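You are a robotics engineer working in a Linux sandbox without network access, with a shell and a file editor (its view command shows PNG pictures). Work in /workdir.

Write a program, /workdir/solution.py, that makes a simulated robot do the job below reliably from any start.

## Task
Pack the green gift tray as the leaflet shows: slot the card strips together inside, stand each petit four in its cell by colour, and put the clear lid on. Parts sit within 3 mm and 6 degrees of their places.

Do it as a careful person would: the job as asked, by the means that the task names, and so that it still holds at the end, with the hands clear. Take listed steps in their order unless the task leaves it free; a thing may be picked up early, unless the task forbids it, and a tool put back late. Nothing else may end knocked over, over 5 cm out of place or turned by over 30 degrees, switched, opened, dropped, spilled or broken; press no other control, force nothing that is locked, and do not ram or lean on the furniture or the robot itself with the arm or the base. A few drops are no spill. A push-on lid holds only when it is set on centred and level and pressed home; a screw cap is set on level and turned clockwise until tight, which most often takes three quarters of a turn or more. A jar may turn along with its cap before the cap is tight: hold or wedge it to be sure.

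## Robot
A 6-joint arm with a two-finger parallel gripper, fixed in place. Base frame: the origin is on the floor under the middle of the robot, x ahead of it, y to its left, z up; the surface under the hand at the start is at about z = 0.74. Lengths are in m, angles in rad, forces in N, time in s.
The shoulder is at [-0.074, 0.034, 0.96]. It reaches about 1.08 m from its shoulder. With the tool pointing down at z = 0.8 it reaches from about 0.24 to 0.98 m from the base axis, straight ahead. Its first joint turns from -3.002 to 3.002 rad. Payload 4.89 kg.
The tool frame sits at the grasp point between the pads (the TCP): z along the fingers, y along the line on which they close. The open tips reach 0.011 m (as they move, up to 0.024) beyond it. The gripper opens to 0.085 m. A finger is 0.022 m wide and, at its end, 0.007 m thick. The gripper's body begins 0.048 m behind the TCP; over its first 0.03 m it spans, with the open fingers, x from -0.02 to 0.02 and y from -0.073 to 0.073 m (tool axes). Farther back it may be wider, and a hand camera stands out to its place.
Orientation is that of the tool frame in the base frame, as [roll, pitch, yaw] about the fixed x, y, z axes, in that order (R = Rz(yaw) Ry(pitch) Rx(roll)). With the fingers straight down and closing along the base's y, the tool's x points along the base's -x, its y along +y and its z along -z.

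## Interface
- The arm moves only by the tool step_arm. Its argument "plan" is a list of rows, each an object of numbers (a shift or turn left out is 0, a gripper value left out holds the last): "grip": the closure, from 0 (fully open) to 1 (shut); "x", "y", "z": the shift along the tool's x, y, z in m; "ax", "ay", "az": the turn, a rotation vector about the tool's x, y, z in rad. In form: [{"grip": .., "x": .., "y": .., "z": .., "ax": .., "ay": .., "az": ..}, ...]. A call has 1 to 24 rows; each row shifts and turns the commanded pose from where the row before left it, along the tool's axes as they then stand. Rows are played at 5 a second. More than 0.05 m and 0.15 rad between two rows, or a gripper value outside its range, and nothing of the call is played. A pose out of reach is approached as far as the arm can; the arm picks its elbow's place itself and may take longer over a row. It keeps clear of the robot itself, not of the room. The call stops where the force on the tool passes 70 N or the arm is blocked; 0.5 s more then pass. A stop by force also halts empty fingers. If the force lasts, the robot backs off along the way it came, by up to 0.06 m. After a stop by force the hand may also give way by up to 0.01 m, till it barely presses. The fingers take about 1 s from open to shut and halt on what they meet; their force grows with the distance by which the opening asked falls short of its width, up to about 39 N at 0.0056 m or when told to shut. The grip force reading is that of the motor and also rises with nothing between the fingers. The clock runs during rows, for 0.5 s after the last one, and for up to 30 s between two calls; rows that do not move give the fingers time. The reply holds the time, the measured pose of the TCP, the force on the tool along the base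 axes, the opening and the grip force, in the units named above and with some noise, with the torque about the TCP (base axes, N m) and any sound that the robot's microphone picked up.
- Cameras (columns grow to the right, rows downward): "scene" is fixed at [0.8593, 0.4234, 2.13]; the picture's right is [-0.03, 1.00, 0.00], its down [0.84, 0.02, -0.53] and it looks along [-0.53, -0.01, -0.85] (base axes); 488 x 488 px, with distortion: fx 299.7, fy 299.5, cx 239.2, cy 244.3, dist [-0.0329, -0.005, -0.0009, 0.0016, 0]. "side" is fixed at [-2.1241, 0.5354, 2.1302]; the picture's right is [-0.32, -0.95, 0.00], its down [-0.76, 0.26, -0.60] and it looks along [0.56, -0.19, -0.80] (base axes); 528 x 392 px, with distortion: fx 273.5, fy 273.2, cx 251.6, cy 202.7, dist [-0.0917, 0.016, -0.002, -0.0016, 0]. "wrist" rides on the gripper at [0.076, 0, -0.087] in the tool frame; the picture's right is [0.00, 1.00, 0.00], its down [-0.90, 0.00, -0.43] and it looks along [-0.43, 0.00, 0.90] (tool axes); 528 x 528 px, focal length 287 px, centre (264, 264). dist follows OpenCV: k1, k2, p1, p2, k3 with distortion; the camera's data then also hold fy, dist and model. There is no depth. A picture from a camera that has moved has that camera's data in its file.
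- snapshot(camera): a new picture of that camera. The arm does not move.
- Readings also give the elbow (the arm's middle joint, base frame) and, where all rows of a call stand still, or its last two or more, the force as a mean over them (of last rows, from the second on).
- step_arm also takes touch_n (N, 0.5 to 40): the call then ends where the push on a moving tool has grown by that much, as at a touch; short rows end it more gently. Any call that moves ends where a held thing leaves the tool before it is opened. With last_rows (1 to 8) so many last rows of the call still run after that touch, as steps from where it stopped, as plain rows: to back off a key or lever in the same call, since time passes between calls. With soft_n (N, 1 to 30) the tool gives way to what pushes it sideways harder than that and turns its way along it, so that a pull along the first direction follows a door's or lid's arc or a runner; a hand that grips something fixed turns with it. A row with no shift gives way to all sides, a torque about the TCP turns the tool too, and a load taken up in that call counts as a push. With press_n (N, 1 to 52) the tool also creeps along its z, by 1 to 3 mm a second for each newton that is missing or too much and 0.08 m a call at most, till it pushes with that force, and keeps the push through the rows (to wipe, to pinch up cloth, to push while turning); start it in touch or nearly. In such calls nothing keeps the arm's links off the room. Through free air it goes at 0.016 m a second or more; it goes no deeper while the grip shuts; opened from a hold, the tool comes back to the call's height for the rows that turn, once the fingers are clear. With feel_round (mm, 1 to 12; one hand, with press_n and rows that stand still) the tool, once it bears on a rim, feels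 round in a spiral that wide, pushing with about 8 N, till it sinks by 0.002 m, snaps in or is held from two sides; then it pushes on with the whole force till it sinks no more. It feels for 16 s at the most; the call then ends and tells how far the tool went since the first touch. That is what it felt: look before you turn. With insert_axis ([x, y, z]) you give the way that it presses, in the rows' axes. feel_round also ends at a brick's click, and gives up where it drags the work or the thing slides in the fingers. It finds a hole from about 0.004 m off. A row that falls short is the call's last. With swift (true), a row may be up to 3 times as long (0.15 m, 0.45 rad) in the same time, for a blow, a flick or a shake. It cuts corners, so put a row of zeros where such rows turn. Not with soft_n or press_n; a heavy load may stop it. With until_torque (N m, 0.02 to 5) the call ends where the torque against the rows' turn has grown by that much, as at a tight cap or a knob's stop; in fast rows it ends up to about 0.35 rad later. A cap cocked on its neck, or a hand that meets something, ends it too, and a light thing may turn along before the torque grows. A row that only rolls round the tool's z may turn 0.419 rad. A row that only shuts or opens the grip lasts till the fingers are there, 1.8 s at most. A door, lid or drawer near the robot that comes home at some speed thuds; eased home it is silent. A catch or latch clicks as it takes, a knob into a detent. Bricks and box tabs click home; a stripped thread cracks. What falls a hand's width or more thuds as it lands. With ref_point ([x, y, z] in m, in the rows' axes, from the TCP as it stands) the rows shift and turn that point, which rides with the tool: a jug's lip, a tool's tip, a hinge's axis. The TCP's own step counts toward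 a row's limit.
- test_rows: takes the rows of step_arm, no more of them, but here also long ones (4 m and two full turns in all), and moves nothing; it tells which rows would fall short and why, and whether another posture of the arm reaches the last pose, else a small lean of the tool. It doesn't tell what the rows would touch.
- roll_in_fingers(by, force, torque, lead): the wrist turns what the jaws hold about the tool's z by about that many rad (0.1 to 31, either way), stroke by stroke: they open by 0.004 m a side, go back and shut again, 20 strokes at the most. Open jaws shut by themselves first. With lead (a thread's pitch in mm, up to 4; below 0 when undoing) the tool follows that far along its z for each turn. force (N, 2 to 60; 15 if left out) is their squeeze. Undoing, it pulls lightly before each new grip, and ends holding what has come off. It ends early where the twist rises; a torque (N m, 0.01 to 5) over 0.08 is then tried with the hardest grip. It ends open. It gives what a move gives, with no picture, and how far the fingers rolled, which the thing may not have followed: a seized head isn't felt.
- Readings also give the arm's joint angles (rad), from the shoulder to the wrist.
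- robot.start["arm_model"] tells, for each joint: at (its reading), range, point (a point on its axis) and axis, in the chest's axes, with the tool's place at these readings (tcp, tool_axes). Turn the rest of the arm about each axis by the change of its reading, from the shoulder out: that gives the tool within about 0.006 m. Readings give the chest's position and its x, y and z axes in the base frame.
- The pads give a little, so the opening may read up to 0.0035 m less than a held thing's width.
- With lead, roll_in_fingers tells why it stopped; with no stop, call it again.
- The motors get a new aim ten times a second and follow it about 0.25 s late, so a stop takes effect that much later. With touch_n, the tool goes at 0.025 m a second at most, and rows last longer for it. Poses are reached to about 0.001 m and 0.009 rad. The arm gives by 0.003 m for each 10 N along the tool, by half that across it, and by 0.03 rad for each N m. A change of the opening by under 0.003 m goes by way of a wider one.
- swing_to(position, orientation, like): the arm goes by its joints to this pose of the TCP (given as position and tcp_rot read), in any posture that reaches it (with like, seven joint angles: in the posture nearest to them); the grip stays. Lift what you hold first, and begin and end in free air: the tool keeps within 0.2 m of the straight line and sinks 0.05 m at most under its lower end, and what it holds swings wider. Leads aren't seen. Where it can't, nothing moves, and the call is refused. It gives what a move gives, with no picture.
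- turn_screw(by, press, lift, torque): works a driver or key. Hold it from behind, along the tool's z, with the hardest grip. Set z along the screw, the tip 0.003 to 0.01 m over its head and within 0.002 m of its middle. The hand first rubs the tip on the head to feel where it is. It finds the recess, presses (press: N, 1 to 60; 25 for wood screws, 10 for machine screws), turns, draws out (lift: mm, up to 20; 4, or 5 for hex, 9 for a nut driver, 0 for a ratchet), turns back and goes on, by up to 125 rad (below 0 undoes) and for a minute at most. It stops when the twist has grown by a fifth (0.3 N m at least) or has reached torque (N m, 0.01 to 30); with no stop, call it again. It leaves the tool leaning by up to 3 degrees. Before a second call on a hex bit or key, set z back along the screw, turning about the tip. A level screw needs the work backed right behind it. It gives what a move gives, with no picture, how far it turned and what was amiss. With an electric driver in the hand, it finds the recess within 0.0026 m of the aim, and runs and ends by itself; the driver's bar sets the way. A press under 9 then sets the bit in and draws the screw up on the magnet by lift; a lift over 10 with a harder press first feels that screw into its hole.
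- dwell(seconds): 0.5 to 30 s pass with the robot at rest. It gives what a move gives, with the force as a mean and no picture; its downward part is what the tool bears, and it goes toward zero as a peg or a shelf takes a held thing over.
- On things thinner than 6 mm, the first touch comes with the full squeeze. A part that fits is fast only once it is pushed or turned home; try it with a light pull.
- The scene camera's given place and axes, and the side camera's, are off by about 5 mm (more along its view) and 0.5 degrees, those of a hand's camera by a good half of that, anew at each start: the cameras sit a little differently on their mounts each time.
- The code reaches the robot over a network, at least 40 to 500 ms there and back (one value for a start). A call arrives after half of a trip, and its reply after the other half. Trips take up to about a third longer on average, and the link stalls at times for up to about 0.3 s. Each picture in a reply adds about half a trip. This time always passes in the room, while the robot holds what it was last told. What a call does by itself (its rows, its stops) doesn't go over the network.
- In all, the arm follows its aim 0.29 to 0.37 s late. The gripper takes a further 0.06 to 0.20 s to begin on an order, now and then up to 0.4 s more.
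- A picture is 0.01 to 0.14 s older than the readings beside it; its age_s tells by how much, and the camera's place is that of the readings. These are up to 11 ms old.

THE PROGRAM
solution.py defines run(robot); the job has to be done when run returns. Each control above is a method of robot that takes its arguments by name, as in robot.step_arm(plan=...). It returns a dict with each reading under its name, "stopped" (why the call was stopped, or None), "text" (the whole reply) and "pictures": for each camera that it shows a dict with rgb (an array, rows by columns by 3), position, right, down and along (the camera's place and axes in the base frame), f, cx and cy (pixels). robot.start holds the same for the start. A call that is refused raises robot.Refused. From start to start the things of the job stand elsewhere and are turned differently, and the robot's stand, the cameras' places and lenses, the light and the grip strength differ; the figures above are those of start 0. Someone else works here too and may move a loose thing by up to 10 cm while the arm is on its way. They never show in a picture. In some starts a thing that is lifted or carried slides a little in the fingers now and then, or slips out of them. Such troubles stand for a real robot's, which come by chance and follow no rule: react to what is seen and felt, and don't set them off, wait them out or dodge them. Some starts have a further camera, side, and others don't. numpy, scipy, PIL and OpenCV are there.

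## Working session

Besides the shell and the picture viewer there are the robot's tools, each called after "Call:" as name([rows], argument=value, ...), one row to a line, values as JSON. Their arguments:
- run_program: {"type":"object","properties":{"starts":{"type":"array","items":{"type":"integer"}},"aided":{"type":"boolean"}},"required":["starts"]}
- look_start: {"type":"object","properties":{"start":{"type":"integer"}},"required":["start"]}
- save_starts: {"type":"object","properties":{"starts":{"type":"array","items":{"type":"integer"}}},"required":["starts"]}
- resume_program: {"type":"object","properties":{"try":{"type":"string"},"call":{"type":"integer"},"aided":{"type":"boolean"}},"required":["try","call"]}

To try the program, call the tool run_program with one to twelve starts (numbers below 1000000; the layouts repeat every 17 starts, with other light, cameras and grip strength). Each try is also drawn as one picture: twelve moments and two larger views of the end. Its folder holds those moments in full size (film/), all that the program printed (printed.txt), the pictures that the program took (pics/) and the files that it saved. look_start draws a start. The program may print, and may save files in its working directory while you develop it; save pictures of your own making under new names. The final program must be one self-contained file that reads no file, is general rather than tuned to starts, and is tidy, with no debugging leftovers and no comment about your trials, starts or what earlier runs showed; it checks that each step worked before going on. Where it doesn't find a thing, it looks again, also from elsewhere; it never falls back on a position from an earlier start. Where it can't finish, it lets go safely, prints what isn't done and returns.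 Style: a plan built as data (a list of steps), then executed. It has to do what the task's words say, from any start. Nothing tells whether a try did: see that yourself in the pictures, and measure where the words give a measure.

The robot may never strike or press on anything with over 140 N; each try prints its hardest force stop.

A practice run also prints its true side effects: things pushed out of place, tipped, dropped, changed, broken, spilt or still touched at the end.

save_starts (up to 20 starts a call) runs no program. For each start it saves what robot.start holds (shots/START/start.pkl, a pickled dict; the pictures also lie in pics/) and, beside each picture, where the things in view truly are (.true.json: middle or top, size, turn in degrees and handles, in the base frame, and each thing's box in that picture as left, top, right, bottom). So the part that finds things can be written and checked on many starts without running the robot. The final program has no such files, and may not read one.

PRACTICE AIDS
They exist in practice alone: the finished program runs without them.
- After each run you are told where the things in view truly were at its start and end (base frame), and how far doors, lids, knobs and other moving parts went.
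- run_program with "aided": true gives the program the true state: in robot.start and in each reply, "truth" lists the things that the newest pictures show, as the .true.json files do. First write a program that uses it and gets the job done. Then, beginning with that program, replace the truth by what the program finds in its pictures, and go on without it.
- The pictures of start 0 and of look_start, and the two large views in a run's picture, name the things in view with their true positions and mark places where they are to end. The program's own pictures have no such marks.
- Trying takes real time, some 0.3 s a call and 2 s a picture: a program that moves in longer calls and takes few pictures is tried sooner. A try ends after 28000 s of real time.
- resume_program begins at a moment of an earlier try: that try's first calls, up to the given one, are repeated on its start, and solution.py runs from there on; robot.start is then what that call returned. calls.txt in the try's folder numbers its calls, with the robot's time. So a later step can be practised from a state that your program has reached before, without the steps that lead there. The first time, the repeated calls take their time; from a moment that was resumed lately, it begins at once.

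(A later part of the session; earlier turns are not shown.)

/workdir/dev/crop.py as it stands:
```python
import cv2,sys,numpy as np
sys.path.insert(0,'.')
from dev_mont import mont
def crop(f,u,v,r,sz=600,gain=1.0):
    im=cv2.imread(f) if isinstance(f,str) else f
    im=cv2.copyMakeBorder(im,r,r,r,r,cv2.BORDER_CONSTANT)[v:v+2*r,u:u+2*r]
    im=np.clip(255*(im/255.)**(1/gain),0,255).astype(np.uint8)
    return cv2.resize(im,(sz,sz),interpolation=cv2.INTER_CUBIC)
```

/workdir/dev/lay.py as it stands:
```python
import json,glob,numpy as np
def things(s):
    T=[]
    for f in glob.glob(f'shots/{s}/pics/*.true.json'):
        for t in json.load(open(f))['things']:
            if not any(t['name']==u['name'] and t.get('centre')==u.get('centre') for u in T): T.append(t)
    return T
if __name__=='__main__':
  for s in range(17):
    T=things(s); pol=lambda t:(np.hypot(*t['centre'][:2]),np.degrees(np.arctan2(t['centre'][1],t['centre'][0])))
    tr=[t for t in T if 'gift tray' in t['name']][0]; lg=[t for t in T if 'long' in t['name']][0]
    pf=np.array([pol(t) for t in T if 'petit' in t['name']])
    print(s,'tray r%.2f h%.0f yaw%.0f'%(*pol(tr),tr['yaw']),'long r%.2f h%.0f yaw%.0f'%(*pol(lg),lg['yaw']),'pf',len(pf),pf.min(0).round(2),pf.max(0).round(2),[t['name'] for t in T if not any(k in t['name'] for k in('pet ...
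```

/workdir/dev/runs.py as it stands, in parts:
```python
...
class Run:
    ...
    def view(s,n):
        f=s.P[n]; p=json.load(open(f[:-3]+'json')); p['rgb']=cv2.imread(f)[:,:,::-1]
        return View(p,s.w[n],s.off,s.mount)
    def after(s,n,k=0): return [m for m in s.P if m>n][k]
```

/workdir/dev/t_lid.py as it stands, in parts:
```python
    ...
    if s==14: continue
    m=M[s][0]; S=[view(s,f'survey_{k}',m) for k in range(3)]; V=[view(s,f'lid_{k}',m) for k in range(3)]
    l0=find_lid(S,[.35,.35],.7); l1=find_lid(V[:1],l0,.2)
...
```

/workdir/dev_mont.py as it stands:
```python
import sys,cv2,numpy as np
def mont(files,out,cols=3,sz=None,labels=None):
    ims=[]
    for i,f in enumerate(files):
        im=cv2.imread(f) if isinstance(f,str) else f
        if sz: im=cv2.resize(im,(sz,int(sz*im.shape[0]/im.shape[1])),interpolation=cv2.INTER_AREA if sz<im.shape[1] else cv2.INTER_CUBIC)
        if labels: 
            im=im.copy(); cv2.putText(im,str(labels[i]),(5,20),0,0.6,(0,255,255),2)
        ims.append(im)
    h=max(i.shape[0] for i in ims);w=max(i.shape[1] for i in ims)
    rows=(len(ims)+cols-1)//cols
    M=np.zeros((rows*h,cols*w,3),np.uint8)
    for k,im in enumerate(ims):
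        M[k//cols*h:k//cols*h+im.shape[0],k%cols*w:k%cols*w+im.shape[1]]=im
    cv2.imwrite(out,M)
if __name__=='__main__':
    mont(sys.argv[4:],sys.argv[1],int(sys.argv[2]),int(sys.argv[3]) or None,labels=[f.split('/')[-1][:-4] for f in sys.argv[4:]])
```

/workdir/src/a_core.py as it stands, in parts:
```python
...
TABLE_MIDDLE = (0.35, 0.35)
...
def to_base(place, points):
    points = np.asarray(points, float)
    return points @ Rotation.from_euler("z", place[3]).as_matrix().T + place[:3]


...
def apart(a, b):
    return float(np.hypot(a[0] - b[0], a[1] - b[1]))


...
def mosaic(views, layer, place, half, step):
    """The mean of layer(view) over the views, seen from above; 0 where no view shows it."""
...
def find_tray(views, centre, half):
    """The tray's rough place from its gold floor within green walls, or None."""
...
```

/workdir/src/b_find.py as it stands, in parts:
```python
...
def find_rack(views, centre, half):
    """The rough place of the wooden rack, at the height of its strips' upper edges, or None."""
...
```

```bash
cd /workdir && cat src/d_job.py; cat dev/runs.py; cat dev/t_fs.py; cat lg.py pv.py
```

```text
# ---------------------------------------------------------------- the job

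def clearance(centre, yaw, cakes, boxes):
    """The room between the open fingers round a petit four and the things near it."""
    x, y = np.meshgrid([-0.011, 0, 0.011], [-0.035, -0.024, 0.024, 0.035])
    outline = to_base(np.r_[centre, yaw], np.stack([x.ravel(), y.ravel(), 0 * x.ravel()], 1))
    room = [np.hypot(*(outline - other)[:, :2].T).min() - CAKE_WIDTH / 2 for other in cakes]
    room += [(np.abs(to_local(place, outline)[:, :2]) - half).max(1).min() for place, half in boxes]
    return min(room, default=1.0)


class Job:
    """What is known of the table, and the steps that pack the tray."""

    def __init__(self, robot):
        self.arm = Arm(robot)
        self.tray = self.rack = self.lid = None
        self.cakes = []

    # ------------------------------------------------------------ looking

    def survey(self):
        """Look over the table from high up, for the rough places of everything."""
        arm, views = self.arm, []
        arm.move(np.r_[arm.aim[:2], max(arm.aim[2], 1.0), arm.aim[3:]])
        for bearing in np.radians([85, 47, 12]):
            arm.travel(pose_at(arm.pivot, 1.18, bearing, 0.1, ahead=0.5))
            views.append(arm.look())
        self.tray = find_tray(views, TABLE_MIDDLE, 0.7)
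        self.rack = find_rack(views, TABLE_MIDDLE, 0.7)
        self.lid = find_lid(views, TABLE_MIDDLE, 0.7)
        self.cakes = []
        patches = colour_patches(views, TABLE_MIDDLE, 0.7)
        for view in views[:2]:
            self.note_cakes(find_cakes(view, np.median(patches, 0), 0.45), 0.03)
        log('survey', self.tray, self.rack, self.lid, [(c, mm(p)) for c, p in self.cakes])  #DBG

    def note_cakes(self, found, same=0.02):
        for colour, ring in found:
            self.cakes = [cake for cake in self.cakes if apart(cake[1], ring) > same] + [(colour, ring)]

    def see_tray(self, view):
        """Bring the tray's place up to date from a view; tells whether it stands where it stood."""
        tray = fit_tray(view, self.tray)
        if tray is None:
            rough = find_tray([view], self.tray, 0.33)
            if rough is None:
                raise Trouble("the tray is not in view")
            rough[3] = nearest_turn(rough[3], self.tray[3])
            tray = fit_tray(view, rough)
            self.tray = rough if tray is None else tray
            log('TRAY MOVED', self.tray)  #DBG
            return False
        log('tray', mm(tray - self.tray))  #DBG
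        stayed = apart(tray, self.tray) < 0.003 and abs(tray[3] - self.tray[3]) < 0.03
        self.tray = tray
        return stayed

    def calibrate(self):
        """Find how the camera sits on its mount from views all round the tray."""
        arm, views = self.arm, []
        arm.travel(pose_at(self.tray, 1.05, self.tray[3] + QUARTER))
        self.see_tray(arm.look())
        for ahead, height, turn, pitch in CALIBRATION_VIEWS:
            arm.travel(pose_at(self.tray, height, self.tray[3] + QUARTER * (1 + turn), pitch, ahead))
            views.append(arm.look())
        mount, tray, worst = fit_mount(views, self.tray)
        log('mount', mm(mount), mm(tray), worst)  #DBG
        if worst > 0.8:
            raise Trouble("the views of the tray do not agree")
        arm.mount, self.tray = mount, np.r_[tray[:2], TABLE, tray[3]]

    # ------------------------------------------------------------ the strips

    def slot_strip(self, kind, x):
        arm = self.arm
        arm.travel(pose_at(self.rack, 1.0, self.rack[3]))
        arm.grip(0.016)
        view = arm.look()
        self.rack = find_rack([view], self.rack, 0.33)
        strips = [place for k, place in find_strips(view, self.rack) if k == kind]
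        log('strips', len(strips))  #DBG
        strip = min(strips, key=lambda place: arm.polar(place)[0])
        arm.travel(pose_at(strip, 0.97 if kind == "long" else 0.86, strip[3]))
        strip = fit_strip(arm.look(), strip, kind)
        if strip is None:
            raise Trouble("the strip is not clearly seen")
        log('strip', mm(strip))  #DBG
        arm.travel(pose_at(strip, 0.81, strip[3]), exact=True)
        if arm.feel(0.786, 3, 0.005):
            raise Trouble("the fingers met something")
        arm.look()  #DBG
        arm.grip(0)
        arm.look()  #DBG
        arm.move(raised(arm.aim, 0.02), 0.005)
        arm.move(raised(arm.aim, 0.06), 0.02)
        arm.look()  #DBG
        yaw = self.tray[3] + (0 if kind == "long" else QUARTER)
        arm.travel(pose_at(to_base(self.tray, [x, 0, 0]), 0.97 if kind == "long" else 0.88, yaw), 0.03)
        self.see_tray(arm.look())
        yaw = self.tray[3] + (0 if kind == "long" else QUARTER)
        arm.travel(pose_at(to_base(self.tray, [x, 0, 0]), 0.816, yaw), 0.02, exact=True)
        arm.look()  #DBG
        for z in np.arange(0.812, 0.778, -0.004):  #DBG
            if arm.feel(z, 8, 0.002): break  #DBG
        arm.follow([arm.aim] * 3)  #DBG
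        arm.look()  #DBG
        arm.grip(0.016)
        arm.move(raised(arm.aim, 0.04), 0.01)
        arm.travel(pose_at(self.tray, 0.97, self.tray[3] + QUARTER))
        self.see_tray(arm.look())

    # ------------------------------------------------------------ the petits fours

    def stand_cake(self, colour, x, y):
        arm = self.arm
        loose = [ring for c, ring in self.cakes if c == colour
                 and not box(*to_local(self.tray, ring)[:2], *TRAY_HALF)]
        if not loose:
            raise Trouble(f"no {colour} petit four is known")
        ring = min(loose, key=lambda ring: arm.polar(ring)[0])
        distance, bearing = arm.polar(ring)
        pitch = float(np.arcsin(max(distance - 0.89, 0) / 0.26))
        arm.travel(pose_at(ring, 0.92, bearing, pitch, -0.1 * np.tan(pitch) - max(min(distance - 0.86, 0.03), 0)))
        arm.grip(0.046)
        high = arm.look()
        found = find_cakes(high, ring, 0.15)
        self.cakes = [cake for cake in self.cakes if apart(cake[1], ring) > 0.02]
        self.note_cakes(found)
        ring = min((r for c, r in found if c == colour), key=lambda r: apart(r, ring))
        others = [r for c, r in self.cakes if apart(r, ring) > 0.02]
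        boxes = [(self.lid, LID_HALF), (self.tray, TRAY_HALF + 0.003)]
        turns = np.radians(np.arange(-90, 91, 5)) if pitch == 0 else [0]
        yaw = bearing + max(turns, key=lambda t: min(clearance(ring, bearing + t, others, boxes), 0.01) - 0.001 * abs(t))
        log('cake', colour, mm(ring), 'pitch', pitch, 'turn', yaw - bearing, clearance(ring, yaw, others, boxes))  #DBG
        arm.travel(pose_at(ring, 0.83, yaw, pitch))
        low = arm.look()
        log('single', mm(fit_ring([high], colour, ring)), mm(fit_ring([low], colour, ring)))  #DBG
        ring = fit_ring([high, low], colour, ring)
        log('ring', mm(ring))  #DBG
        if ring is None:
            raise Trouble("the petit four is not clearly seen")
        foot = ring - [0, 0, RING_HEIGHT]
        foot[2] = TABLE if foot[2] < TABLE + 0.0022 else TABLE + 0.004  #DBG
        depth = TEST_DEPTH[round(x / CELL + 2.5)]  #DBG
        reach = tip_reach(CAKE_WIDTH)
        grasp = pose_at(foot, foot[2] + depth + reach * np.cos(pitch), yaw, pitch, -reach * np.sin(pitch))
        arm.move(raised(grasp, 0.02), exact=True)
        if arm.feel(grasp[2], 2, 0.005):
            raise Trouble("the fingers met something")
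        arm.grip(CAKE_WIDTH - 0.004)
        log('depth', depth, 'width', arm.opening)  #DBG
        held = to_local(np.r_[arm.pose[:4]], ring)
        self.cakes = [cake for cake in self.cakes if apart(cake[1], ring) > 0.02]
        arm.move(raised(grasp, 0.02), 0.005)
        cell = to_base(self.tray, [x, y, FLOOR])
        arm.travel(pose_at(cell, 0.87, self.tray[3] + QUARTER, pitch, -held[0]), 0.03)
        view = arm.look()
        self.see_tray(view)
        here = np.r_[view.tcp, arm.pose[3]]
        seen = fit_ring([view], colour, to_base(here, held))
        log('held', mm(held), mm(None if seen is None else to_local(here, seen)))  #DBG
        if seen is not None:
            held = to_local(here, seen)
        cell = to_base(self.tray, [x, y, FLOOR])
        yaw = self.tray[3] + QUARTER
        goal = pose_at(cell - to_base(np.r_[0, 0, 0, yaw], held), 0.81, yaw, pitch)
        arm.travel(goal, 0.02, exact=True)
        touched = arm.feel(TABLE + FLOOR + STRIP_HEIGHT + 0.001 + reach * np.cos(pitch) + 0.011 * np.sin(pitch), 2, 0.004)
        view = arm.look()  #DBG
        seen = fit_ring([view], colour, to_base(np.r_[view.tcp, arm.pose[3]], held))  #DBG
        log('release', touched, mm(None if seen is None else to_local(self.tray, seen) - [x, y, 0]))  #DBG
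        arm.grip(0.04)
        arm.move(np.r_[arm.aim[:2], 0.87, arm.aim[3:]], 0.015)
        view = arm.look()
        self.see_tray(view)
        seen = fit_ring([view], colour, cell + [0, 0, RING_HEIGHT])
        log('RESULT', colour, depth, mm(None if seen is None else to_local(self.tray, seen) - [x, y, 0]))  #DBG

    # ------------------------------------------------------------ the lid

    def close_lid(self):
        arm = self.arm
        arm.travel(pose_at(self.lid, 0.97, self.lid[3]))
        arm.grip(0.036)
        view = arm.look()
        self.lid = find_lid([view], self.lid, 0.25)
        arm.travel(pose_at(self.lid, 0.87, self.lid[3]))
        lid = fit_lid([arm.look()], self.lid)
        log('lid', mm(self.lid), mm(lid))  #DBG
        grasp = pose_at(lid, 0.786 + tip_reach(0.02), lid[3])
        arm.travel(raised(grasp, 0.025), exact=True)
        if arm.feel(grasp[2], 3, 0.005):
            raise Trouble("the fingers met something")
        arm.grip(0)
        held = to_local(arm.pose[:4], lid[:3])
        view = arm.look()  #DBG
        log('gripped', mm(held), mm(fit_lid([view], lid, 0.005)))  #DBG
        arm.move(raised(grasp, 0.02), 0.005)
        arm.move(raised(grasp, 0.07), 0.02)
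        yaw = nearest_turn(self.tray[3], lid[3])
        arm.travel(pose_at(self.tray, 0.97, yaw), 0.03)
        view = arm.look()
        self.see_tray(view)
        here = np.r_[view.tcp, arm.pose[3]]
        seen = fit_lid([view], np.r_[to_base(here, held), here[3]], 0.005)
        log('held', mm(None if seen is None else np.r_[to_local(here, seen[:3]), seen[3] - here[3]]))  #DBG
        yaw = nearest_turn(self.tray[3], lid[3])
        arm.travel(pose_at(self.tray, grasp[2] + 0.04, yaw), 0.02, exact=True)
        arm.look()  #DBG
        for z in np.arange(grasp[2] + 0.03, grasp[2] - 0.01, -0.002):  #DBG
            arm.feel(z, 30, 0.002)  #DBG
            if arm.reading['force'][2] > 35: break  #DBG
        arm.look()  #DBG
        arm.grip(0.036)
        arm.move(raised(arm.aim, 0.06), 0.015)
        view = arm.look()
        log('lid end', mm(fit_lid([view], np.r_[self.tray[:2], lid[2], yaw], 0.005)), mm(self.tray))  #DBG
        arm.travel(pose_at(self.tray, 1.0, self.tray[3] + QUARTER))
        arm.look()  #DBG


def make_plan():
    """The steps in the leaflet's order, as (what it achieves, method, arguments)."""
    plan = [("look over the table", Job.survey, ()),
            ("check the camera against the tray", Job.calibrate, ()),
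            ("stand the long strip in the tray", Job.slot_strip, ("long", 0.0))]
    plan += [(f"slot short strip {k + 3} onto it", Job.slot_strip, ("short", k * CELL)) for k in (0, -2, 2, -1, 1)]
    plan += [(f"stand a {colour} petit four in row {row + 1}, cell {k + 1}", Job.stand_cake,
              (colour, (k - 2.5) * CELL, y))
             for colour in ("brown", "pink", "green")
             for row, (y, colours) in enumerate(LEAFLET.items())
             for k in range(len(colours)) if colours[k] == colour]
    return plan + [("put the lid on", Job.close_lid, ())]


def run(robot):
    robot = Recorder(robot)  #DBG
    job = Job(robot)
    for what, step, arguments in make_plan():
        log('====', what)  #DBG
        for attempt in range(2):
            try:
                step(job, *arguments)
                break
            except Exception as trouble:
                import traceback; log(traceback.format_exc())  #DBG
                print(what, repr(trouble))
                job.arm.move(np.r_[job.arm.aim[:2], 1.0, job.arm.aim[3:]])
                job.survey()
import sys,re,json,glob,pickle,time,numpy as np,cv2
sys.path.insert(0,'.'); sys.path.insert(0,'dev')
from pv import pics
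from dev_mont import mont
np.set_printoptions(suppress=True,linewidth=200)
exec(''.join(open(f).read() for f in sorted(glob.glob('src/[a-y]_*.py'))))
def mm(v): return None if v is None else np.round(np.asarray(v,float)*1000,1).tolist()
def log(*a): pass
class Run:
    def __init__(s,name):
        s.name=name; s.P=pics(name); s.L=open(f'runs/{name}/log.txt').read().split('\n')
        d=pickle.load(open(f'runs/{name}/start.pkl','rb')); p=json.load(open(f'runs/{name}/pics/000_wrist.json'))
        s.off=np.array(p['position'])-Rotation.from_euler('xyz',d['tcp_rot']).as_matrix()@CAMERA_AT-d['position']
        s.mount=np.zeros(6); s.w={}; s.notes=[]; w=0.085; n=0
        for l in s.L:
            m=re.match(r'  #(\d+) ',l)
            if m:
                n=int(m.group(1)); k=re.search(r' w (-?[\d.]+) ',l)
                if k: w=float(k.group(1))
                s.w[n]=w
            else: s.notes.append((n,l))
            if l.startswith('mount'):
                a=re.findall(r'\[[^\]]*\]',l); s.mount=np.array(eval(a[0]))/1e3; s.tray=np.array(eval(a[1]))/1e3
    def view(s,n):
        f=s.P[n]; p=json.load(open(f[:-3]+'json')); p['rgb']=cv2.imread(f)[:,:,::-1]
        return View(p,s.w[n],s.off,s.mount)
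    def after(s,n,k=0): return [m for m in s.P if m>n][k]
exec(open('dev/runs.py').read())
log=print
def draw(v,lie,kind):
    im=v.rgb[:,:,::-1].astype(np.uint8).copy()
    if lie is not None:
        h=STRIP_LENGTH[kind]/2; P=np.array([[-h,0,.013],[h,0,.013],[h,0,-.013],[-h,0,-.013]])@lie_axes(lie).T+lie[:3]; px=(v.project(P)*16).astype(np.int32)
        cv2.polylines(im,[px],True,(255,0,0),1,cv2.LINE_AA,4); cv2.line(im,px[0],px[1],(0,0,255),1,cv2.LINE_AA,4)
    return im
if __name__=='__main__':
  o=[]
  for name,ns,kind in (('010_start9',(98,101),'short'),('010_start1',(69,72),'short'),('010_start2',(154,157),'long')):
    r=Run(name); V=[r.view(n) for n in ns]; t=time.time()
    lie=fit_fallen_strip(V,kind,[],V[0].tcp,0.2); print(mm(lie[:3]),np.degrees(lie[3:]).round(),time.time()-t)
    o.append(draw(V[0],lie,kind)[100:400])
  mont(o,'v/a.png',3)
#!/usr/bin/env python3
# lg.py run [from_call to_call]  : compact log
import sys,re
d=sys.argv[1]; L=open(f'runs/{d}/log.txt').read().split('\n')
a,b=(int(sys.argv[2]),int(sys.argv[3])) if len(sys.argv)>3 else (None,None)
n=0
for l in L:
    m=re.match(r'  #(\d+) ',l)
    if m: n=int(m.group(1))
    l=re.sub(r'joints allow a turn[^\]]*\]','',l); l=re.sub(r'T \[[^\]]*\] ','',l); l=l.replace('mean force:','M').replace(', ',' ').replace("; the commanded pose is now the measured one",'')
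    if a is None:
        if (not m and not l.startswith(('  ','Trace','tray [')) and l) or (m and ('left the' in l or 'passed' in l or 'reach' in l or 'block' in l or 'sound' in l or 'click' in l or 'thud' in l)): print(n,l[:170])
    elif a<=n<=b and (m or not l.startswith(('  ','Trace'))): print(l[:190])
#!/usr/bin/env python3
# pv.py cols size run:call run:call-call ...   (pictures by call number) -> v/a.png
import sys,glob,re,cv2,numpy as np
def pics(run):
    F=sorted(glob.glob(f'runs/{run}/pics/*_wrist.png'),key=lambda f:int(f.split('/')[-1].split('_')[0]))[1:]
    N=[int(n) for n in re.findall(r'#(\d+) pic',open(f'runs/{run}/log.txt').read())]
    return dict(zip(N,F[len(F)-len(N):] if len(F)>=len(N) else F))
if __name__=='__main__':
  cols,size=int(sys.argv[1]),int(sys.argv[2]); ims=[]; run=None
  for a in sys.argv[3:]:
    if ':' in a: run,a=a.split(':')
    lo,hi=(list(map(int,a.split('-')))*2)[:2]
    for n,f in pics(run).items():
        if lo<=n<=hi:
            im=cv2.resize(cv2.imread(f),(size,size),interpolation=cv2.INTER_AREA if size<528 else cv2.INTER_CUBIC); cv2.putText(im,f'{run.split("start")[1]}:{n}',(4,16),0,0.55,(0,255,255),2); ims.append(im)
  while len(ims)%cols: ims.append(np.zeros_like(ims[0]))
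  cv2.imwrite('v/a.png',np.vstack([np.hstack(ims[i:i+cols]) for i in range(0,len(ims),cols)]))
```

View /workdir/start0/pics/000_scene.png

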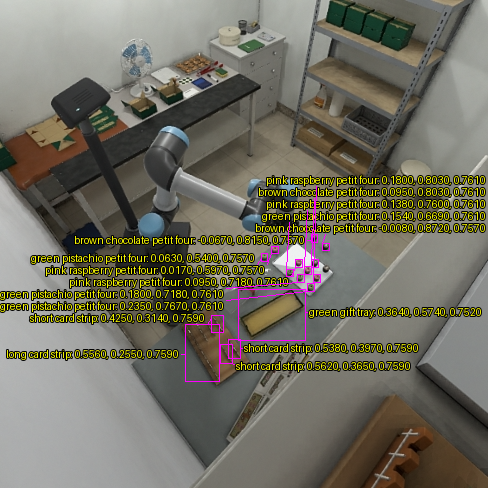

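```bash
cd /workdir && ls runs && cat dev/ex5.py && for s in 4 9 0 1 2 3; do echo == $s; ./lg.py 010_start$s | grep -E "left the|thud|====" | head -20; done
```

```text
002_start1
003_start15
004_start15
005_start15
006_start0
006_start1
006_start2
006_start3
007_start10
007_start11
007_start12
007_start13
007_start14
007_start16
007_start4
007_start5
007_start6
007_start7
007_start8
007_start9
008_start14
009_start4
009_start9
010_start0
010_start1
010_start2
010_start3
010_start4
010_start9


def run(robot):
    robot = Recorder(robot)
    job = Job(robot); arm = job.arm
    job.survey(); job.calibrate()
    def guarded(f, *a):
        try: f(*a)
        except Exception as e:
            log('FAIL', repr(e)); arm.look()
            arm.move(np.r_[arm.aim[:2], 0.95, arm.aim[3:]]); arm.grip(0.05); arm.look()
    def cake(colour, ring):
        distance, bearing = arm.polar(ring)
        if distance > 0.9: return
        others = [r for c, r in job.cakes if apart(r, ring) > 0.02]
        boxes = [(job.lid, LID_HALF), (job.tray, TRAY_HALF + 0.003)]
        yaw = bearing + max(np.radians(np.arange(-90, 91, 5)), key=lambda t: min(clearance(ring, bearing + t, others, boxes), 0.012) - 0.001 * abs(t))
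        arm.travel(pose_at(ring, 0.85, yaw)); arm.grip(0.044)
        low = arm.look()
        ring = min((r for c, r in find_cakes(low, ring, 0.1) if c == colour), key=lambda r: apart(r, ring))
        ring = fit_ring([low], colour, ring)
        grasp = pose_at(ring, ring[2] - 0.031 + 0.010 + 0.023, yaw)
        arm.move(pose_at(ring, 0.81, yaw), exact=True)
        if arm.feel(grasp[2], 2, 0.005): raise Trouble('met')
        arm.grip(0.0)
        held = to_local(arm.pose[:4], ring); log('gripped', colour, mm(held), arm.opening, arm.reading['grasp_force'])
        def inhand():
            v = arm.look(); here = np.r_[v.tcp, arm.pose[3]]
            f = [r for c, r in find_cakes(v, to_base(here, held), 0.03, to_base(here, held)[2]) if c == colour]
            seen = fit_ring([v], colour, f[0] if f else to_base(here, held))
            log('INHAND', mm(None if seen is None else to_local(here, seen) - held), arm.opening)
        arm.travel(pose_at(to_base(job.tray, [0, 0, 0]), 0.87, job.tray[3] + QUARTER), 0.03); inhand()
        arm.travel(raised(grasp, 0.03), 0.03); inhand()
        arm.feel(grasp[2] - 0.003, 2, 0.005); log('down', mm(arm.pose[2] - grasp[2]))
        arm.grip(0.044); arm.move(raised(grasp, 0.05))
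    def strip(kind, place):
        arm.travel(pose_at(place, 0.97 if kind == 'long' else 0.86, place[3])); arm.grip(0.016)
        s = fit_strip(arm.look(), place, kind)
        grasp = pose_at(s, 0.7805, s[3], ahead=0 if kind == 'long' else 0.022)
        arm.travel(raised(grasp, 0.025), exact=True)
        if arm.feel(grasp[2], 3, 0.005): raise Trouble('met')
        arm.grip(0); log('gripped', kind, arm.opening, arm.reading['grasp_force']); arm.look()
        arm.move(raised(grasp, 0.02), 0.005)
        arm.travel(pose_at(job.tray, 0.87, job.tray[3] + QUARTER), 0.03); arm.look()
        arm.travel(raised(grasp, 0.025), 0.03, exact=True); arm.look()
        arm.feel(grasp[2] - 0.003, 2, 0.003); log('down', mm(arm.pose[2] - grasp[2]))
        arm.grip(0.016); arm.move(raised(grasp, 0.05))
    arm.travel(pose_at(job.rack, 1.0, job.rack[3])); v = arm.look()
    job.rack = find_rack([v], job.rack, 0.33)
    for kind, place in find_strips(v, job.rack): guarded(strip, kind, place)
    for colour, ring in list(job.cakes): guarded(cake, colour, ring)
    arm.move(np.r_[arm.aim[:2], 0.95, arm.aim[3:]])
== 4
192   #192 t337.4 n15  [143.2 642.9 868.8] [-3.138 0.0 -1.817] F [-0.8 -0.1 0.2] w 0.0 15.3 stopped in row 11: the held thing left the tool
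== 9
97   #97 t183.1 n13  [428.2 434.0 870.6] [-3.137 0.004 -2.477] F [-0.6 0.1 -1.0] w 0.0 31.6 M [-1.44 0.97 0.27] stopped in row 13: the held thing left the tool
97 FAIL Trouble('the arm stopped short (stopped in row 13: the held thing left the tool)')
== 0
== 1
68   #68 t110.6 n14  [522.0 597.8 870.6] [-3.14 -0.002 -2.421] F [-0.2 0.5 -0.5] w 0.0001 29.2 M [-0.53 0.31 0.07] stopped in row 14: the held thing left the tool
68 FAIL Trouble('the arm stopped short (stopped in row 14: the held thing left the tool)')
== 2
153   #153 t237.9 n10  [708.0 443.0 870.1] [3.138 -0.002 -2.222] F [0.5 -1.4 -0.9] w 0.0001 33.2 stopped in row 1: the held thing left the tool
153 FAIL Trouble('the arm stopped short (stopped in row 1: the held thing left the tool)')
258   #258 t417.9 n14  [545.1 577.3 869.6] [-3.14 -0.003 -2.679] F [-0.5 0.1 0.4] w 0.0 31.8 M [0.9 -0.41 0.04] stopped in row 14: the held thing left the tool
258 FAIL Trouble('the arm stopped short (stopped in row 14: the held thing left the tool)')
== 3
279   #279 t527.4 n12  [257.4 538.5 868.9] [-3.142 -0.002 -1.942] F [1.1 -0.3 -0.3] w 0.0 31.3 heard: thud stopped in row 10: the held thing left the tool
```

```bash
cd /workdir && ./pv.py 3 528 009_start4:391 394 495 010_start2:259 262 010_start9:98
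```

```text
(no output)
```

View /workdir/v/a.png

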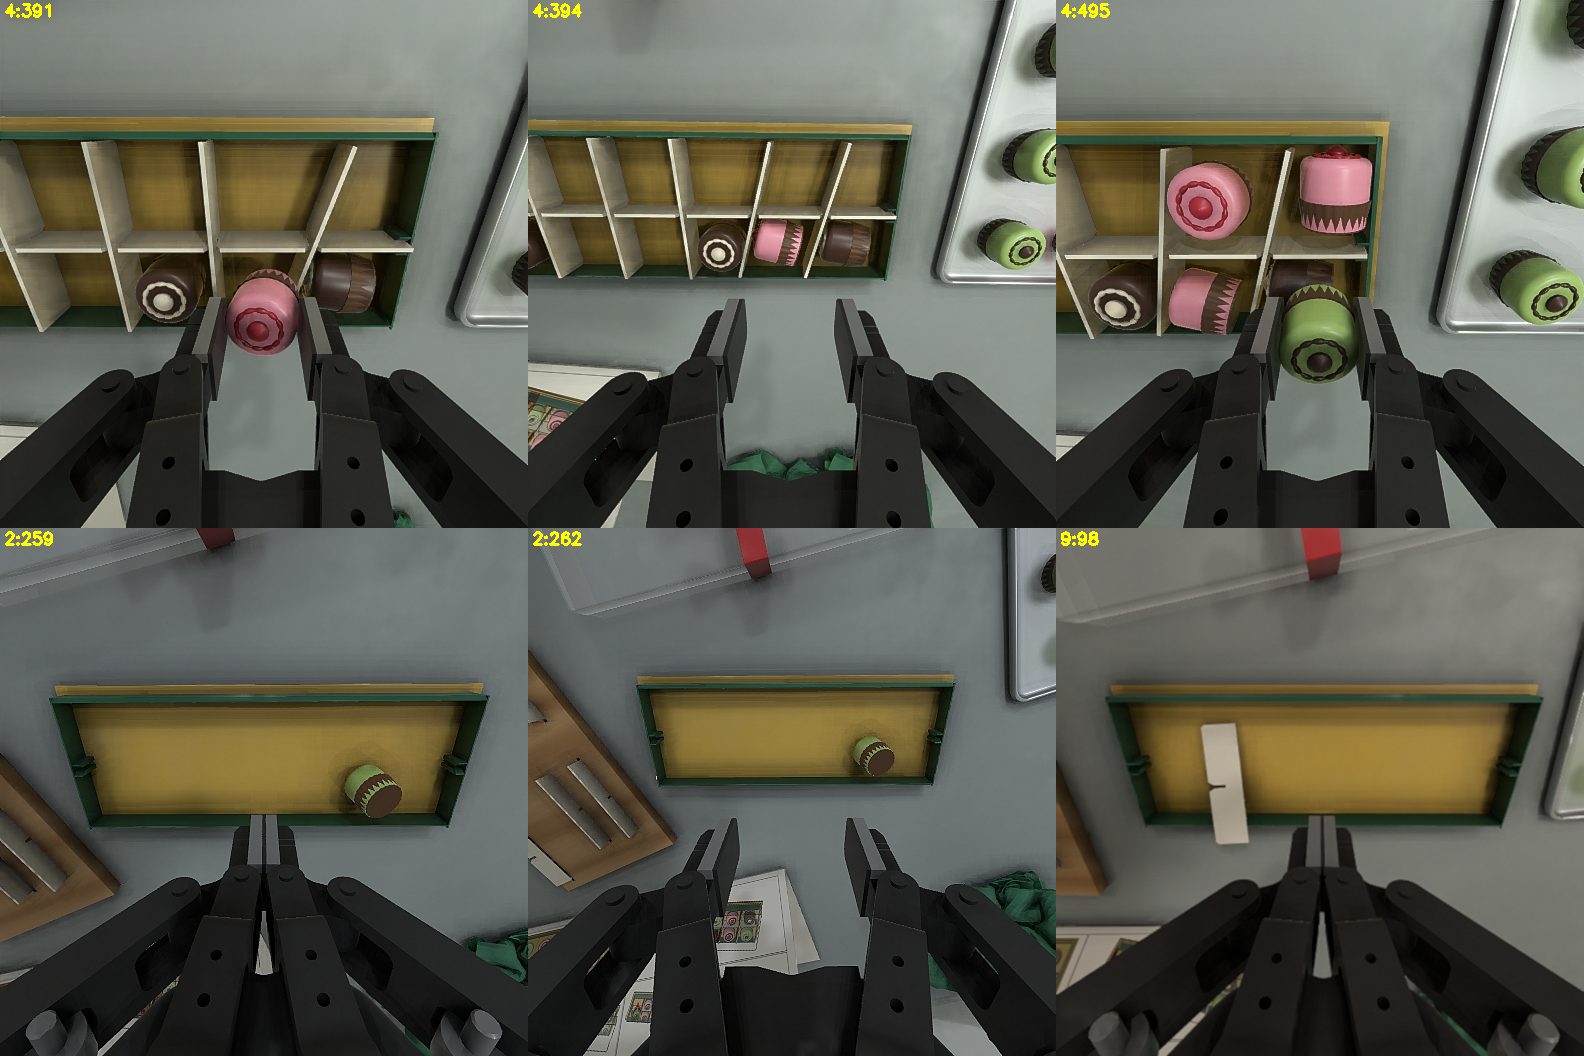

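```bash
cd /workdir && python3 - <<'E'
exec(open('dev/runs.py').read())
o=[]
for name in ('010_start4','010_start3'):
    r=Run(name)
    G=[(n,l) for n,l in r.notes if l.startswith('gripped') and ('short' in l or 'long' in l)]
    print(name,[(n,l[8:]) for n,l in G],[l for n,l in r.notes if l.startswith('down')][:6])
    row=[]
    for n,l in G:
        for k in range(3):
            v=r.view(r.after(n,k)); row.append(v.rgb[:,264-35:264+35,::-1].astype(np.uint8)[:470])
        row.append(np.zeros((470,6,3),np.uint8))
    o.append(np.hstack(row))
w=max(a.shape[1] for a in o)
cv2.imwrite('v/a.png',np.vstack([np.pad(a,((0,0),(0,w-a.shape[1]),(0,0))) for a in o]))
d=pickle.load(open('runs/010_start4/start.pkl','rb')); print(d['arm_model']['range'])
E
```

```text
010_start4 [(36, 'long 0.0023 15.0'), (59, 'short 0.0019 14.8'), (82, 'short 0.0021 15.2'), (104, 'short 0.0019 14.5'), (127, 'short 0.0018 14.6'), (150, 'short 0.0022 15.4')] ['down 4.4', 'down 7.5', 'down 8.8', 'down 7.8', 'down 9.0', 'down 6.0']
010_start3 [(36, 'long 0.0022 33.2'), (59, 'short 0.002 32.5'), (81, 'short 0.002 32.5'), (103, 'short 0.0021 32.3'), (125, 'short 0.0019 32.2'), (148, 'short 0.002 32.8')] ['down 6.8', 'down 1.1', 'down 6.4', 'down 8.6', 'down 8.9', 'down 6.4']
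[[-2.96706, 2.96706], [-1.65806, 1.95477], [0.0, 0.0], [0.03491, 2.86234], [-1.15192, 4.76475], [-2.96706, 2.96706], [-3.05433, 3.05433]]
```

View /workdir/v/a.png

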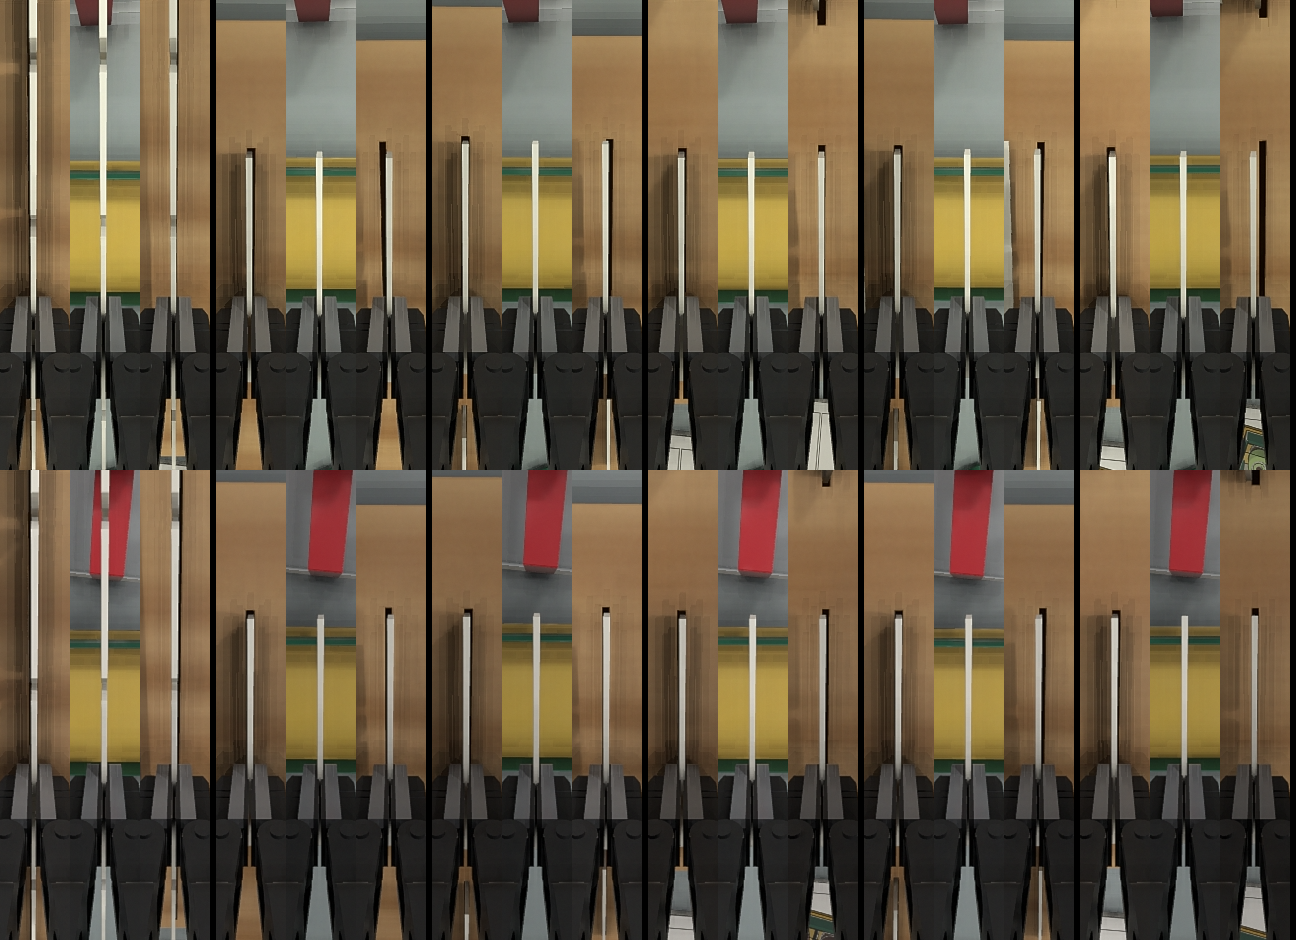

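```bash
cd /workdir && cat dev/lib.py | head -40; cat dev/data.py | head -40; ls runs/007_start5 runs/007_start5/pics | head -40; ls shots | head -30; python3 -c "
import json
for t in json.load(open('shots/0/pics/000_scene.true.json')) if isinstance(json.load(open('shots/0/pics/000_scene.true.json')),list) else [json.load(open('shots/0/pics/000_scene.true.json'))]:
    if 'petit' not in str(t)[:80]: print(str(t)[:260])
"
```

```text
import sys,time;sys.path.insert(0,'dev')
from data import *
exec(''.join(open(f).read() for f in sorted(glob.glob('src/[a-y]_*.py'))))
def off(s):
    d=pickle.load(open(f'shots/{s}/start.pkl','rb')); p=d['pictures']['wrist']
    return np.array(p['position'])-Rotation.from_euler('xyz',d['tcp_rot']).as_matrix()@CAMERA_AT-d['position']
def view(s,n,m=np.zeros(6)): return View(pic(s,n),0.085,off(s),m)
import glob,pickle,sys,numpy as np,cv2
sys.path.insert(0,'dev'); sys.path.insert(0,'.')
from dev_mont import mont
from crop import crop
from lay import things
DIRS={int(d.split('start')[1]):d for d in glob.glob('runs/00[67]_start*')}
def pic(s,n): return pickle.load(open(f'{DIRS[s]}/{n}.pkl','rb'))['pictures']['wrist']
np.set_printoptions(suppress=True,linewidth=200)
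runs/007_start5:
calls.txt
film
film.png
lid_0.pkl
lid_0.png
lid_1.pkl
lid_1.png
lid_2.pkl
lid_2.png
pf_0.pkl
pf_0.png
pf_1.pkl
pf_1.png
pf_2.pkl
pf_2.png
pf_3.pkl
pf_3.png
pics
printed.txt
rack_0.pkl
rack_0.png
rack_1.pkl
rack_1.png
rack_2.pkl
rack_2.png
rack_3.pkl
rack_3.png
solution.py
survey_0.pkl
survey_0.png
survey_1.pkl
survey_1.png
survey_2.pkl
survey_2.png
tray_0.pkl
tray_0.png
tray_1.pkl
tray_1.png
tray_2.pkl
0
1
10
11
12
13
14
15
16
2
3
4
5
6
7
8
9
{'time_s': 0.0, 'things': [{'name': 'green gift tray', 'centre': [0.364, 0.574, 0.752], 'size': [0.306, 0.114, 0.024], 'yaw': -58.0, 'tilt': 0, 'foot_top_z': [0.74, 0.764], 'box': [238, 289, 305, 340]}, {'name': 'long card strip', 'centre': [0.556, 0.255, 0.75
```

```bash
cd /workdir && cat > dev/t_lay.py <<'E'
exec(open('dev/lib.py').read())
o=[]
for s in range(17):
    V=[view(s,f'survey_{k}') for k in range(3)]
    rack=find_rack(V,TABLE_MIDDLE,0.7); tray=find_tray(V,TABLE_MIDDLE,0.7)
    pl=np.r_[to_base(rack,[-0.02,0.05,0])[:2],0.75,rack[3]]
    im=np.stack([mosaic(V,lambda v:v.rgb[...,c],pl,(0.38,0.38),0.003) for c in (2,1,0)],-1).astype(np.uint8)[::-1].copy()
    cv2.putText(im,f'{s} r{apart(rack,(-.074,.034)):.2f}',(4,16),0,0.5,(0,255,255),1); o.append(im)
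    if s<2: print([ (t['name'],t['size']) for t in json.load(open(f'shots/{s}/pics/000_scene.true.json'))['things'] if 'petit' not in t['name']])
mont(o,'v/a.png',6)
E
sed -i '1a import json' dev/t_lay.py; python3 dev/t_lay.py
```

```text
[('green gift tray', [0.306, 0.114, 0.024]), ('long card strip', [0.287, 0.002, 0.026]), ('short card strip', [0.095, 0.002, 0.026]), ('short card strip', [0.095, 0.002, 0.026]), ('short card strip', [0.095, 0.002, 0.026])]
[('green gift tray', [0.306, 0.114, 0.024]), ('long card strip', [0.287, 0.002, 0.026]), ('short card strip', [0.095, 0.002, 0.026]), ('short card strip', [0.095, 0.002, 0.026]), ('short card strip', [0.095, 0.002, 0.026]), ('short card strip', [0.095, 0.002, 0.026]), ('short card strip', [0.095, 0.002, 0.026])]Traceback (most recent call last):
  File "/workdir/dev/t_lay.py", line 5, in <module>
    V=[view(s,f'survey_{k}') for k in range(3)]
       ~~~~^^^^^^^^^^^^^^^^^
  File "<string>", line 7, in view
  File "/workdir/dev/data.py", line 7, in pic
    def pic(s,n): return pickle.load(open(f'{DIRS[s]}/{n}.pkl','rb'))['pictures']['wrist']
                                             ~~~~^^^
KeyError: 15
```

View /workdir/v/a.png

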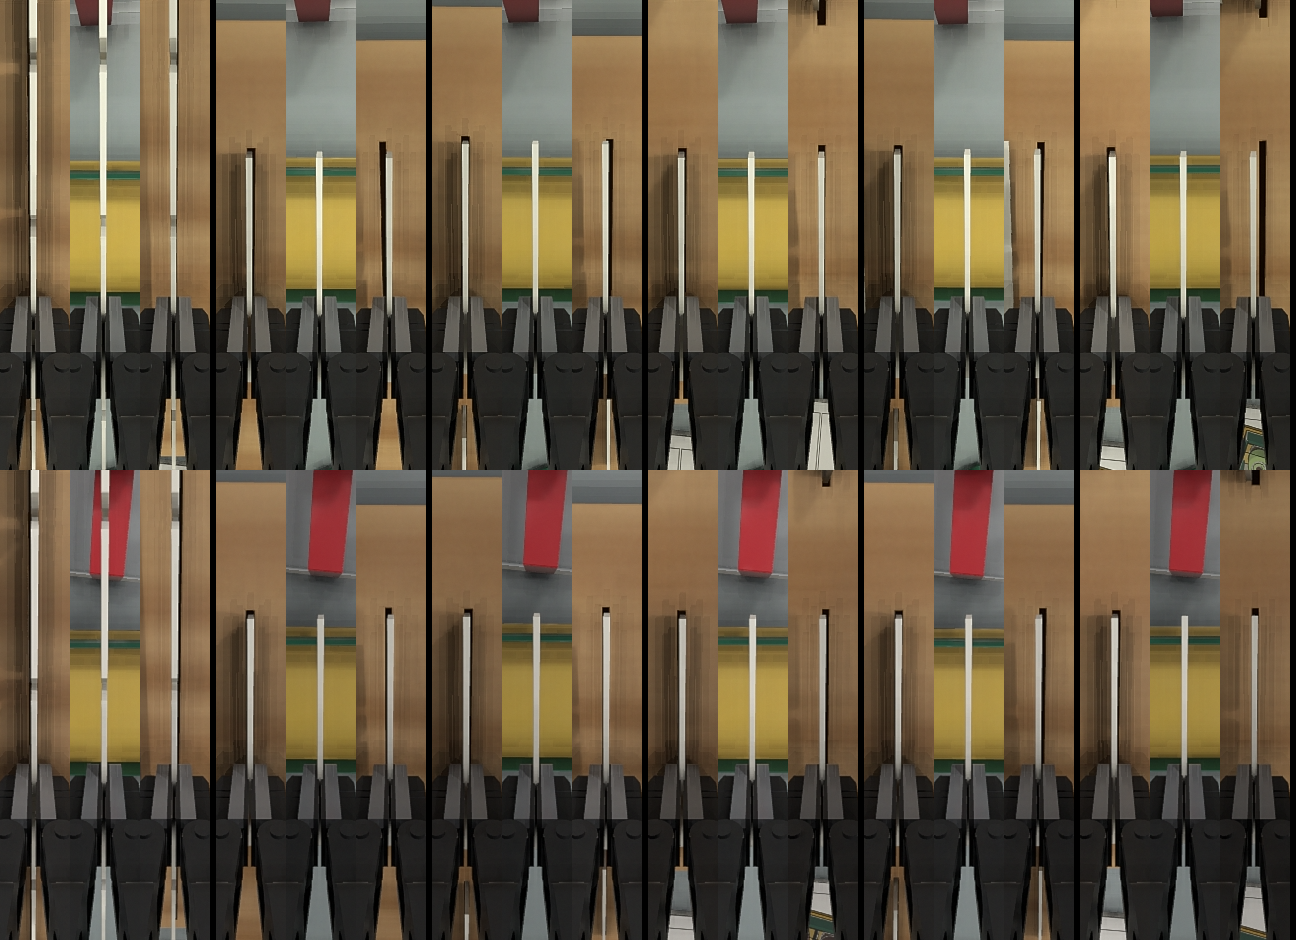

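```bash
cd /workdir && sed -i 's/for s in range(17):/for s in sorted(DIRS):/; /if s<2/d' dev/t_lay.py && python3 dev/t_lay.py && echo ok
```

```text
ok
```

View /workdir/v/a.png

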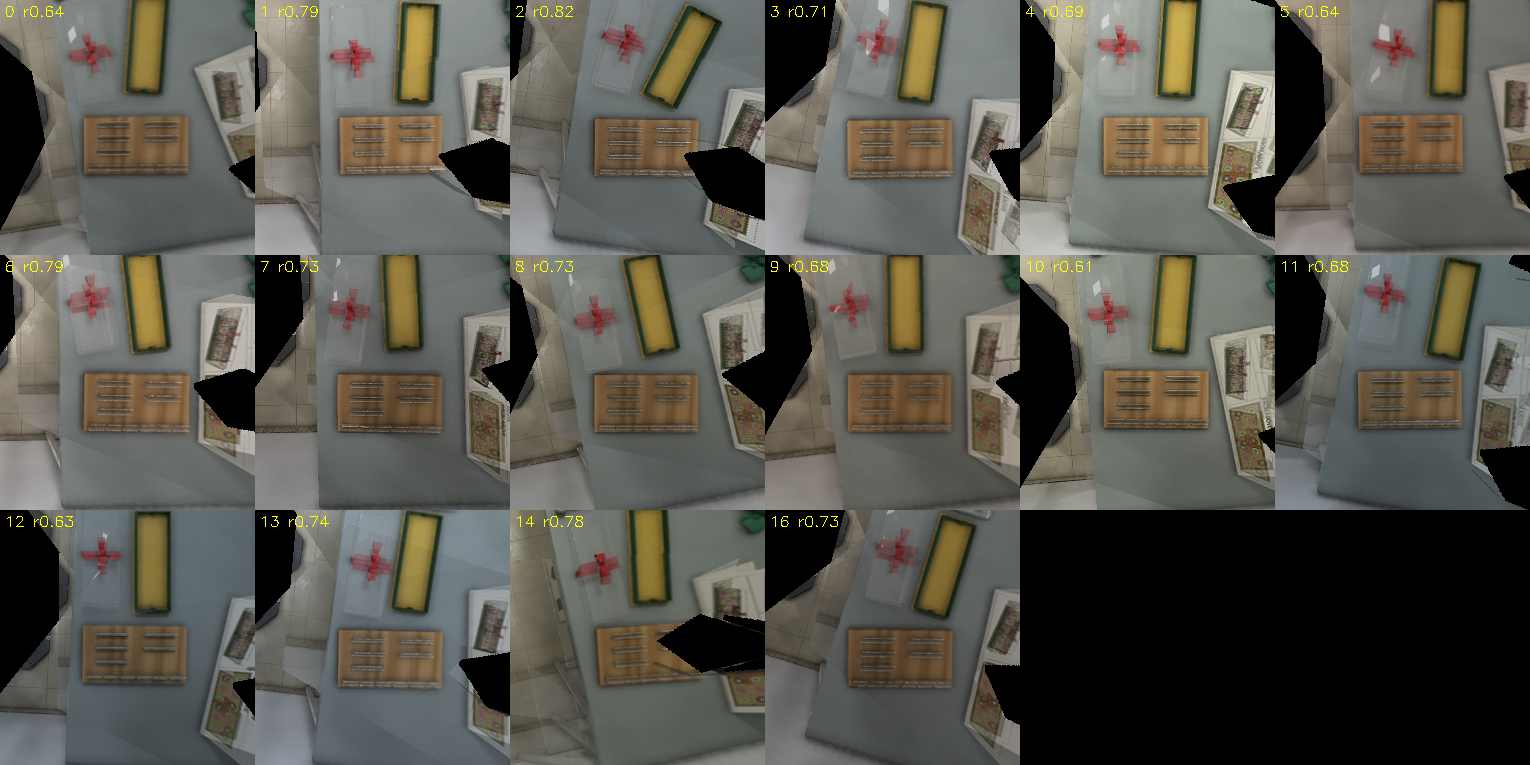

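```bash
cd /workdir && python3 - <<'E'
import pickle,numpy as np
np.set_printoptions(suppress=True,precision=3,linewidth=200)
d=pickle.load(open('runs/010_start0/start.pkl','rb')); m=d['arm_model']
for p,a in zip(m['point'],m['axis']): print(np.array(p),np.array(a))
print(m['tcp'],d.keys())
E
cat runs/009*/log.txt runs/010*/log.txt | grep -o "stopped in row.*" | sed 's/row [0-9]*/row N/; s/[0-9.]* N/X N/g' | cut -c1-150 | sort | uniq -c | sort -rn | head; grep -h "out of reach" runs/*/log.txt runs/*/printed.txt | tail -2 | cut -c100-420
grep -h INHAND runs/010*/log.txt | python3 -c "
import sys,numpy as np,re
A=[eval(re.search(r'\[.*\]|None',l).group(0)) for l in sys.stdin]
print(len(A),sum(a is None for a in A)); B=np.array([a for a in A if a is not None]); print(np.median(B,0),np.percentile(np.abs(B),[50,90,97],axis=0)); print(B[np.abs(B).max(1)>3.5])"
for s in 1 2 6 14 0; do python3 -c "
import json,numpy as np,pickle
d=pickle.load(open('shots/$s/start.pkl','rb')); pv=np.array(d['arm_model']['point'][0][:2])
T=json.load(open('shots/$s/pics/000_scene.true.json'))['things']
print($s,[round(float(np.hypot(*(np.array(t['centre'][:2])-pv))),3) for t in T if 'tray' in t['name']], max(round(float(np.hypot(*(np.array(t['centre'][:2])-pv))),3) for t in T if 'petit' in t['name']), max(round(float(np.hypot(*(np.array(t['centre'][:2])-pv))),3) for t in T if 'strip' in t['name']))"; done
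```

```text
[0.06 0.   0.  ] [0. 0. 1.]
[-0.074  0.034  0.   ] [-0.97   0.245  0.   ]
[-0.074  0.034  0.   ] [0. 0. 0.]
[0.08  0.108 0.411] [-0.97   0.245  0.   ]
[0.171 0.468 0.285] [ 0.97  -0.245  0.   ]
[0.048 0.499 0.285] [-0.245 -0.97  -0.   ]
[0.073 0.596 0.185] [ 0.  0. -1.]
[0.0726, 0.5962, 0.0433] dict_keys(['stopped', 'text', 'clock', 'position', 'tcp_rot', 'force', 'torque', 'gripper_width', 'grasp_force', 'joint angles', 'elbow', 'chest position', 'chest axes', 'arm_model'])
     99 stopped in rowX N: the force on the tool changed by as much as was asked; the commanded pose now lies on the row's line, as far along as the tool got
     10 stopped in rowX N: the held thing left the tool; the commanded pose is now the measured one
      6 stopped in rowX N: the force on the tool changed by as much as was asked; the commanded pose now lies on the row's line, as far along as the t
      4 stopped in rowX N: the held thing left the tool; the commanded pose is now the measured one)')
      4 stopped in rowX N: the held thing left the tool; the commanded pose is now the measured one)

short by 0.014 m and 0.035 rad)
138 7
[-0.2  0.2  0.3] [[0.2  0.5  0.7 ]
 [0.6  1.7  1.3 ]
 [0.71 2.25 2.72]]
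[[-0.7  0.5 -4.9]]
1 [0.756] 0.836 0.755
2 [0.755] 0.948 0.777
6 [0.666] 0.798 0.742
14 [0.737] 0.94 0.759
0 [0.65] 0.875 0.621
```

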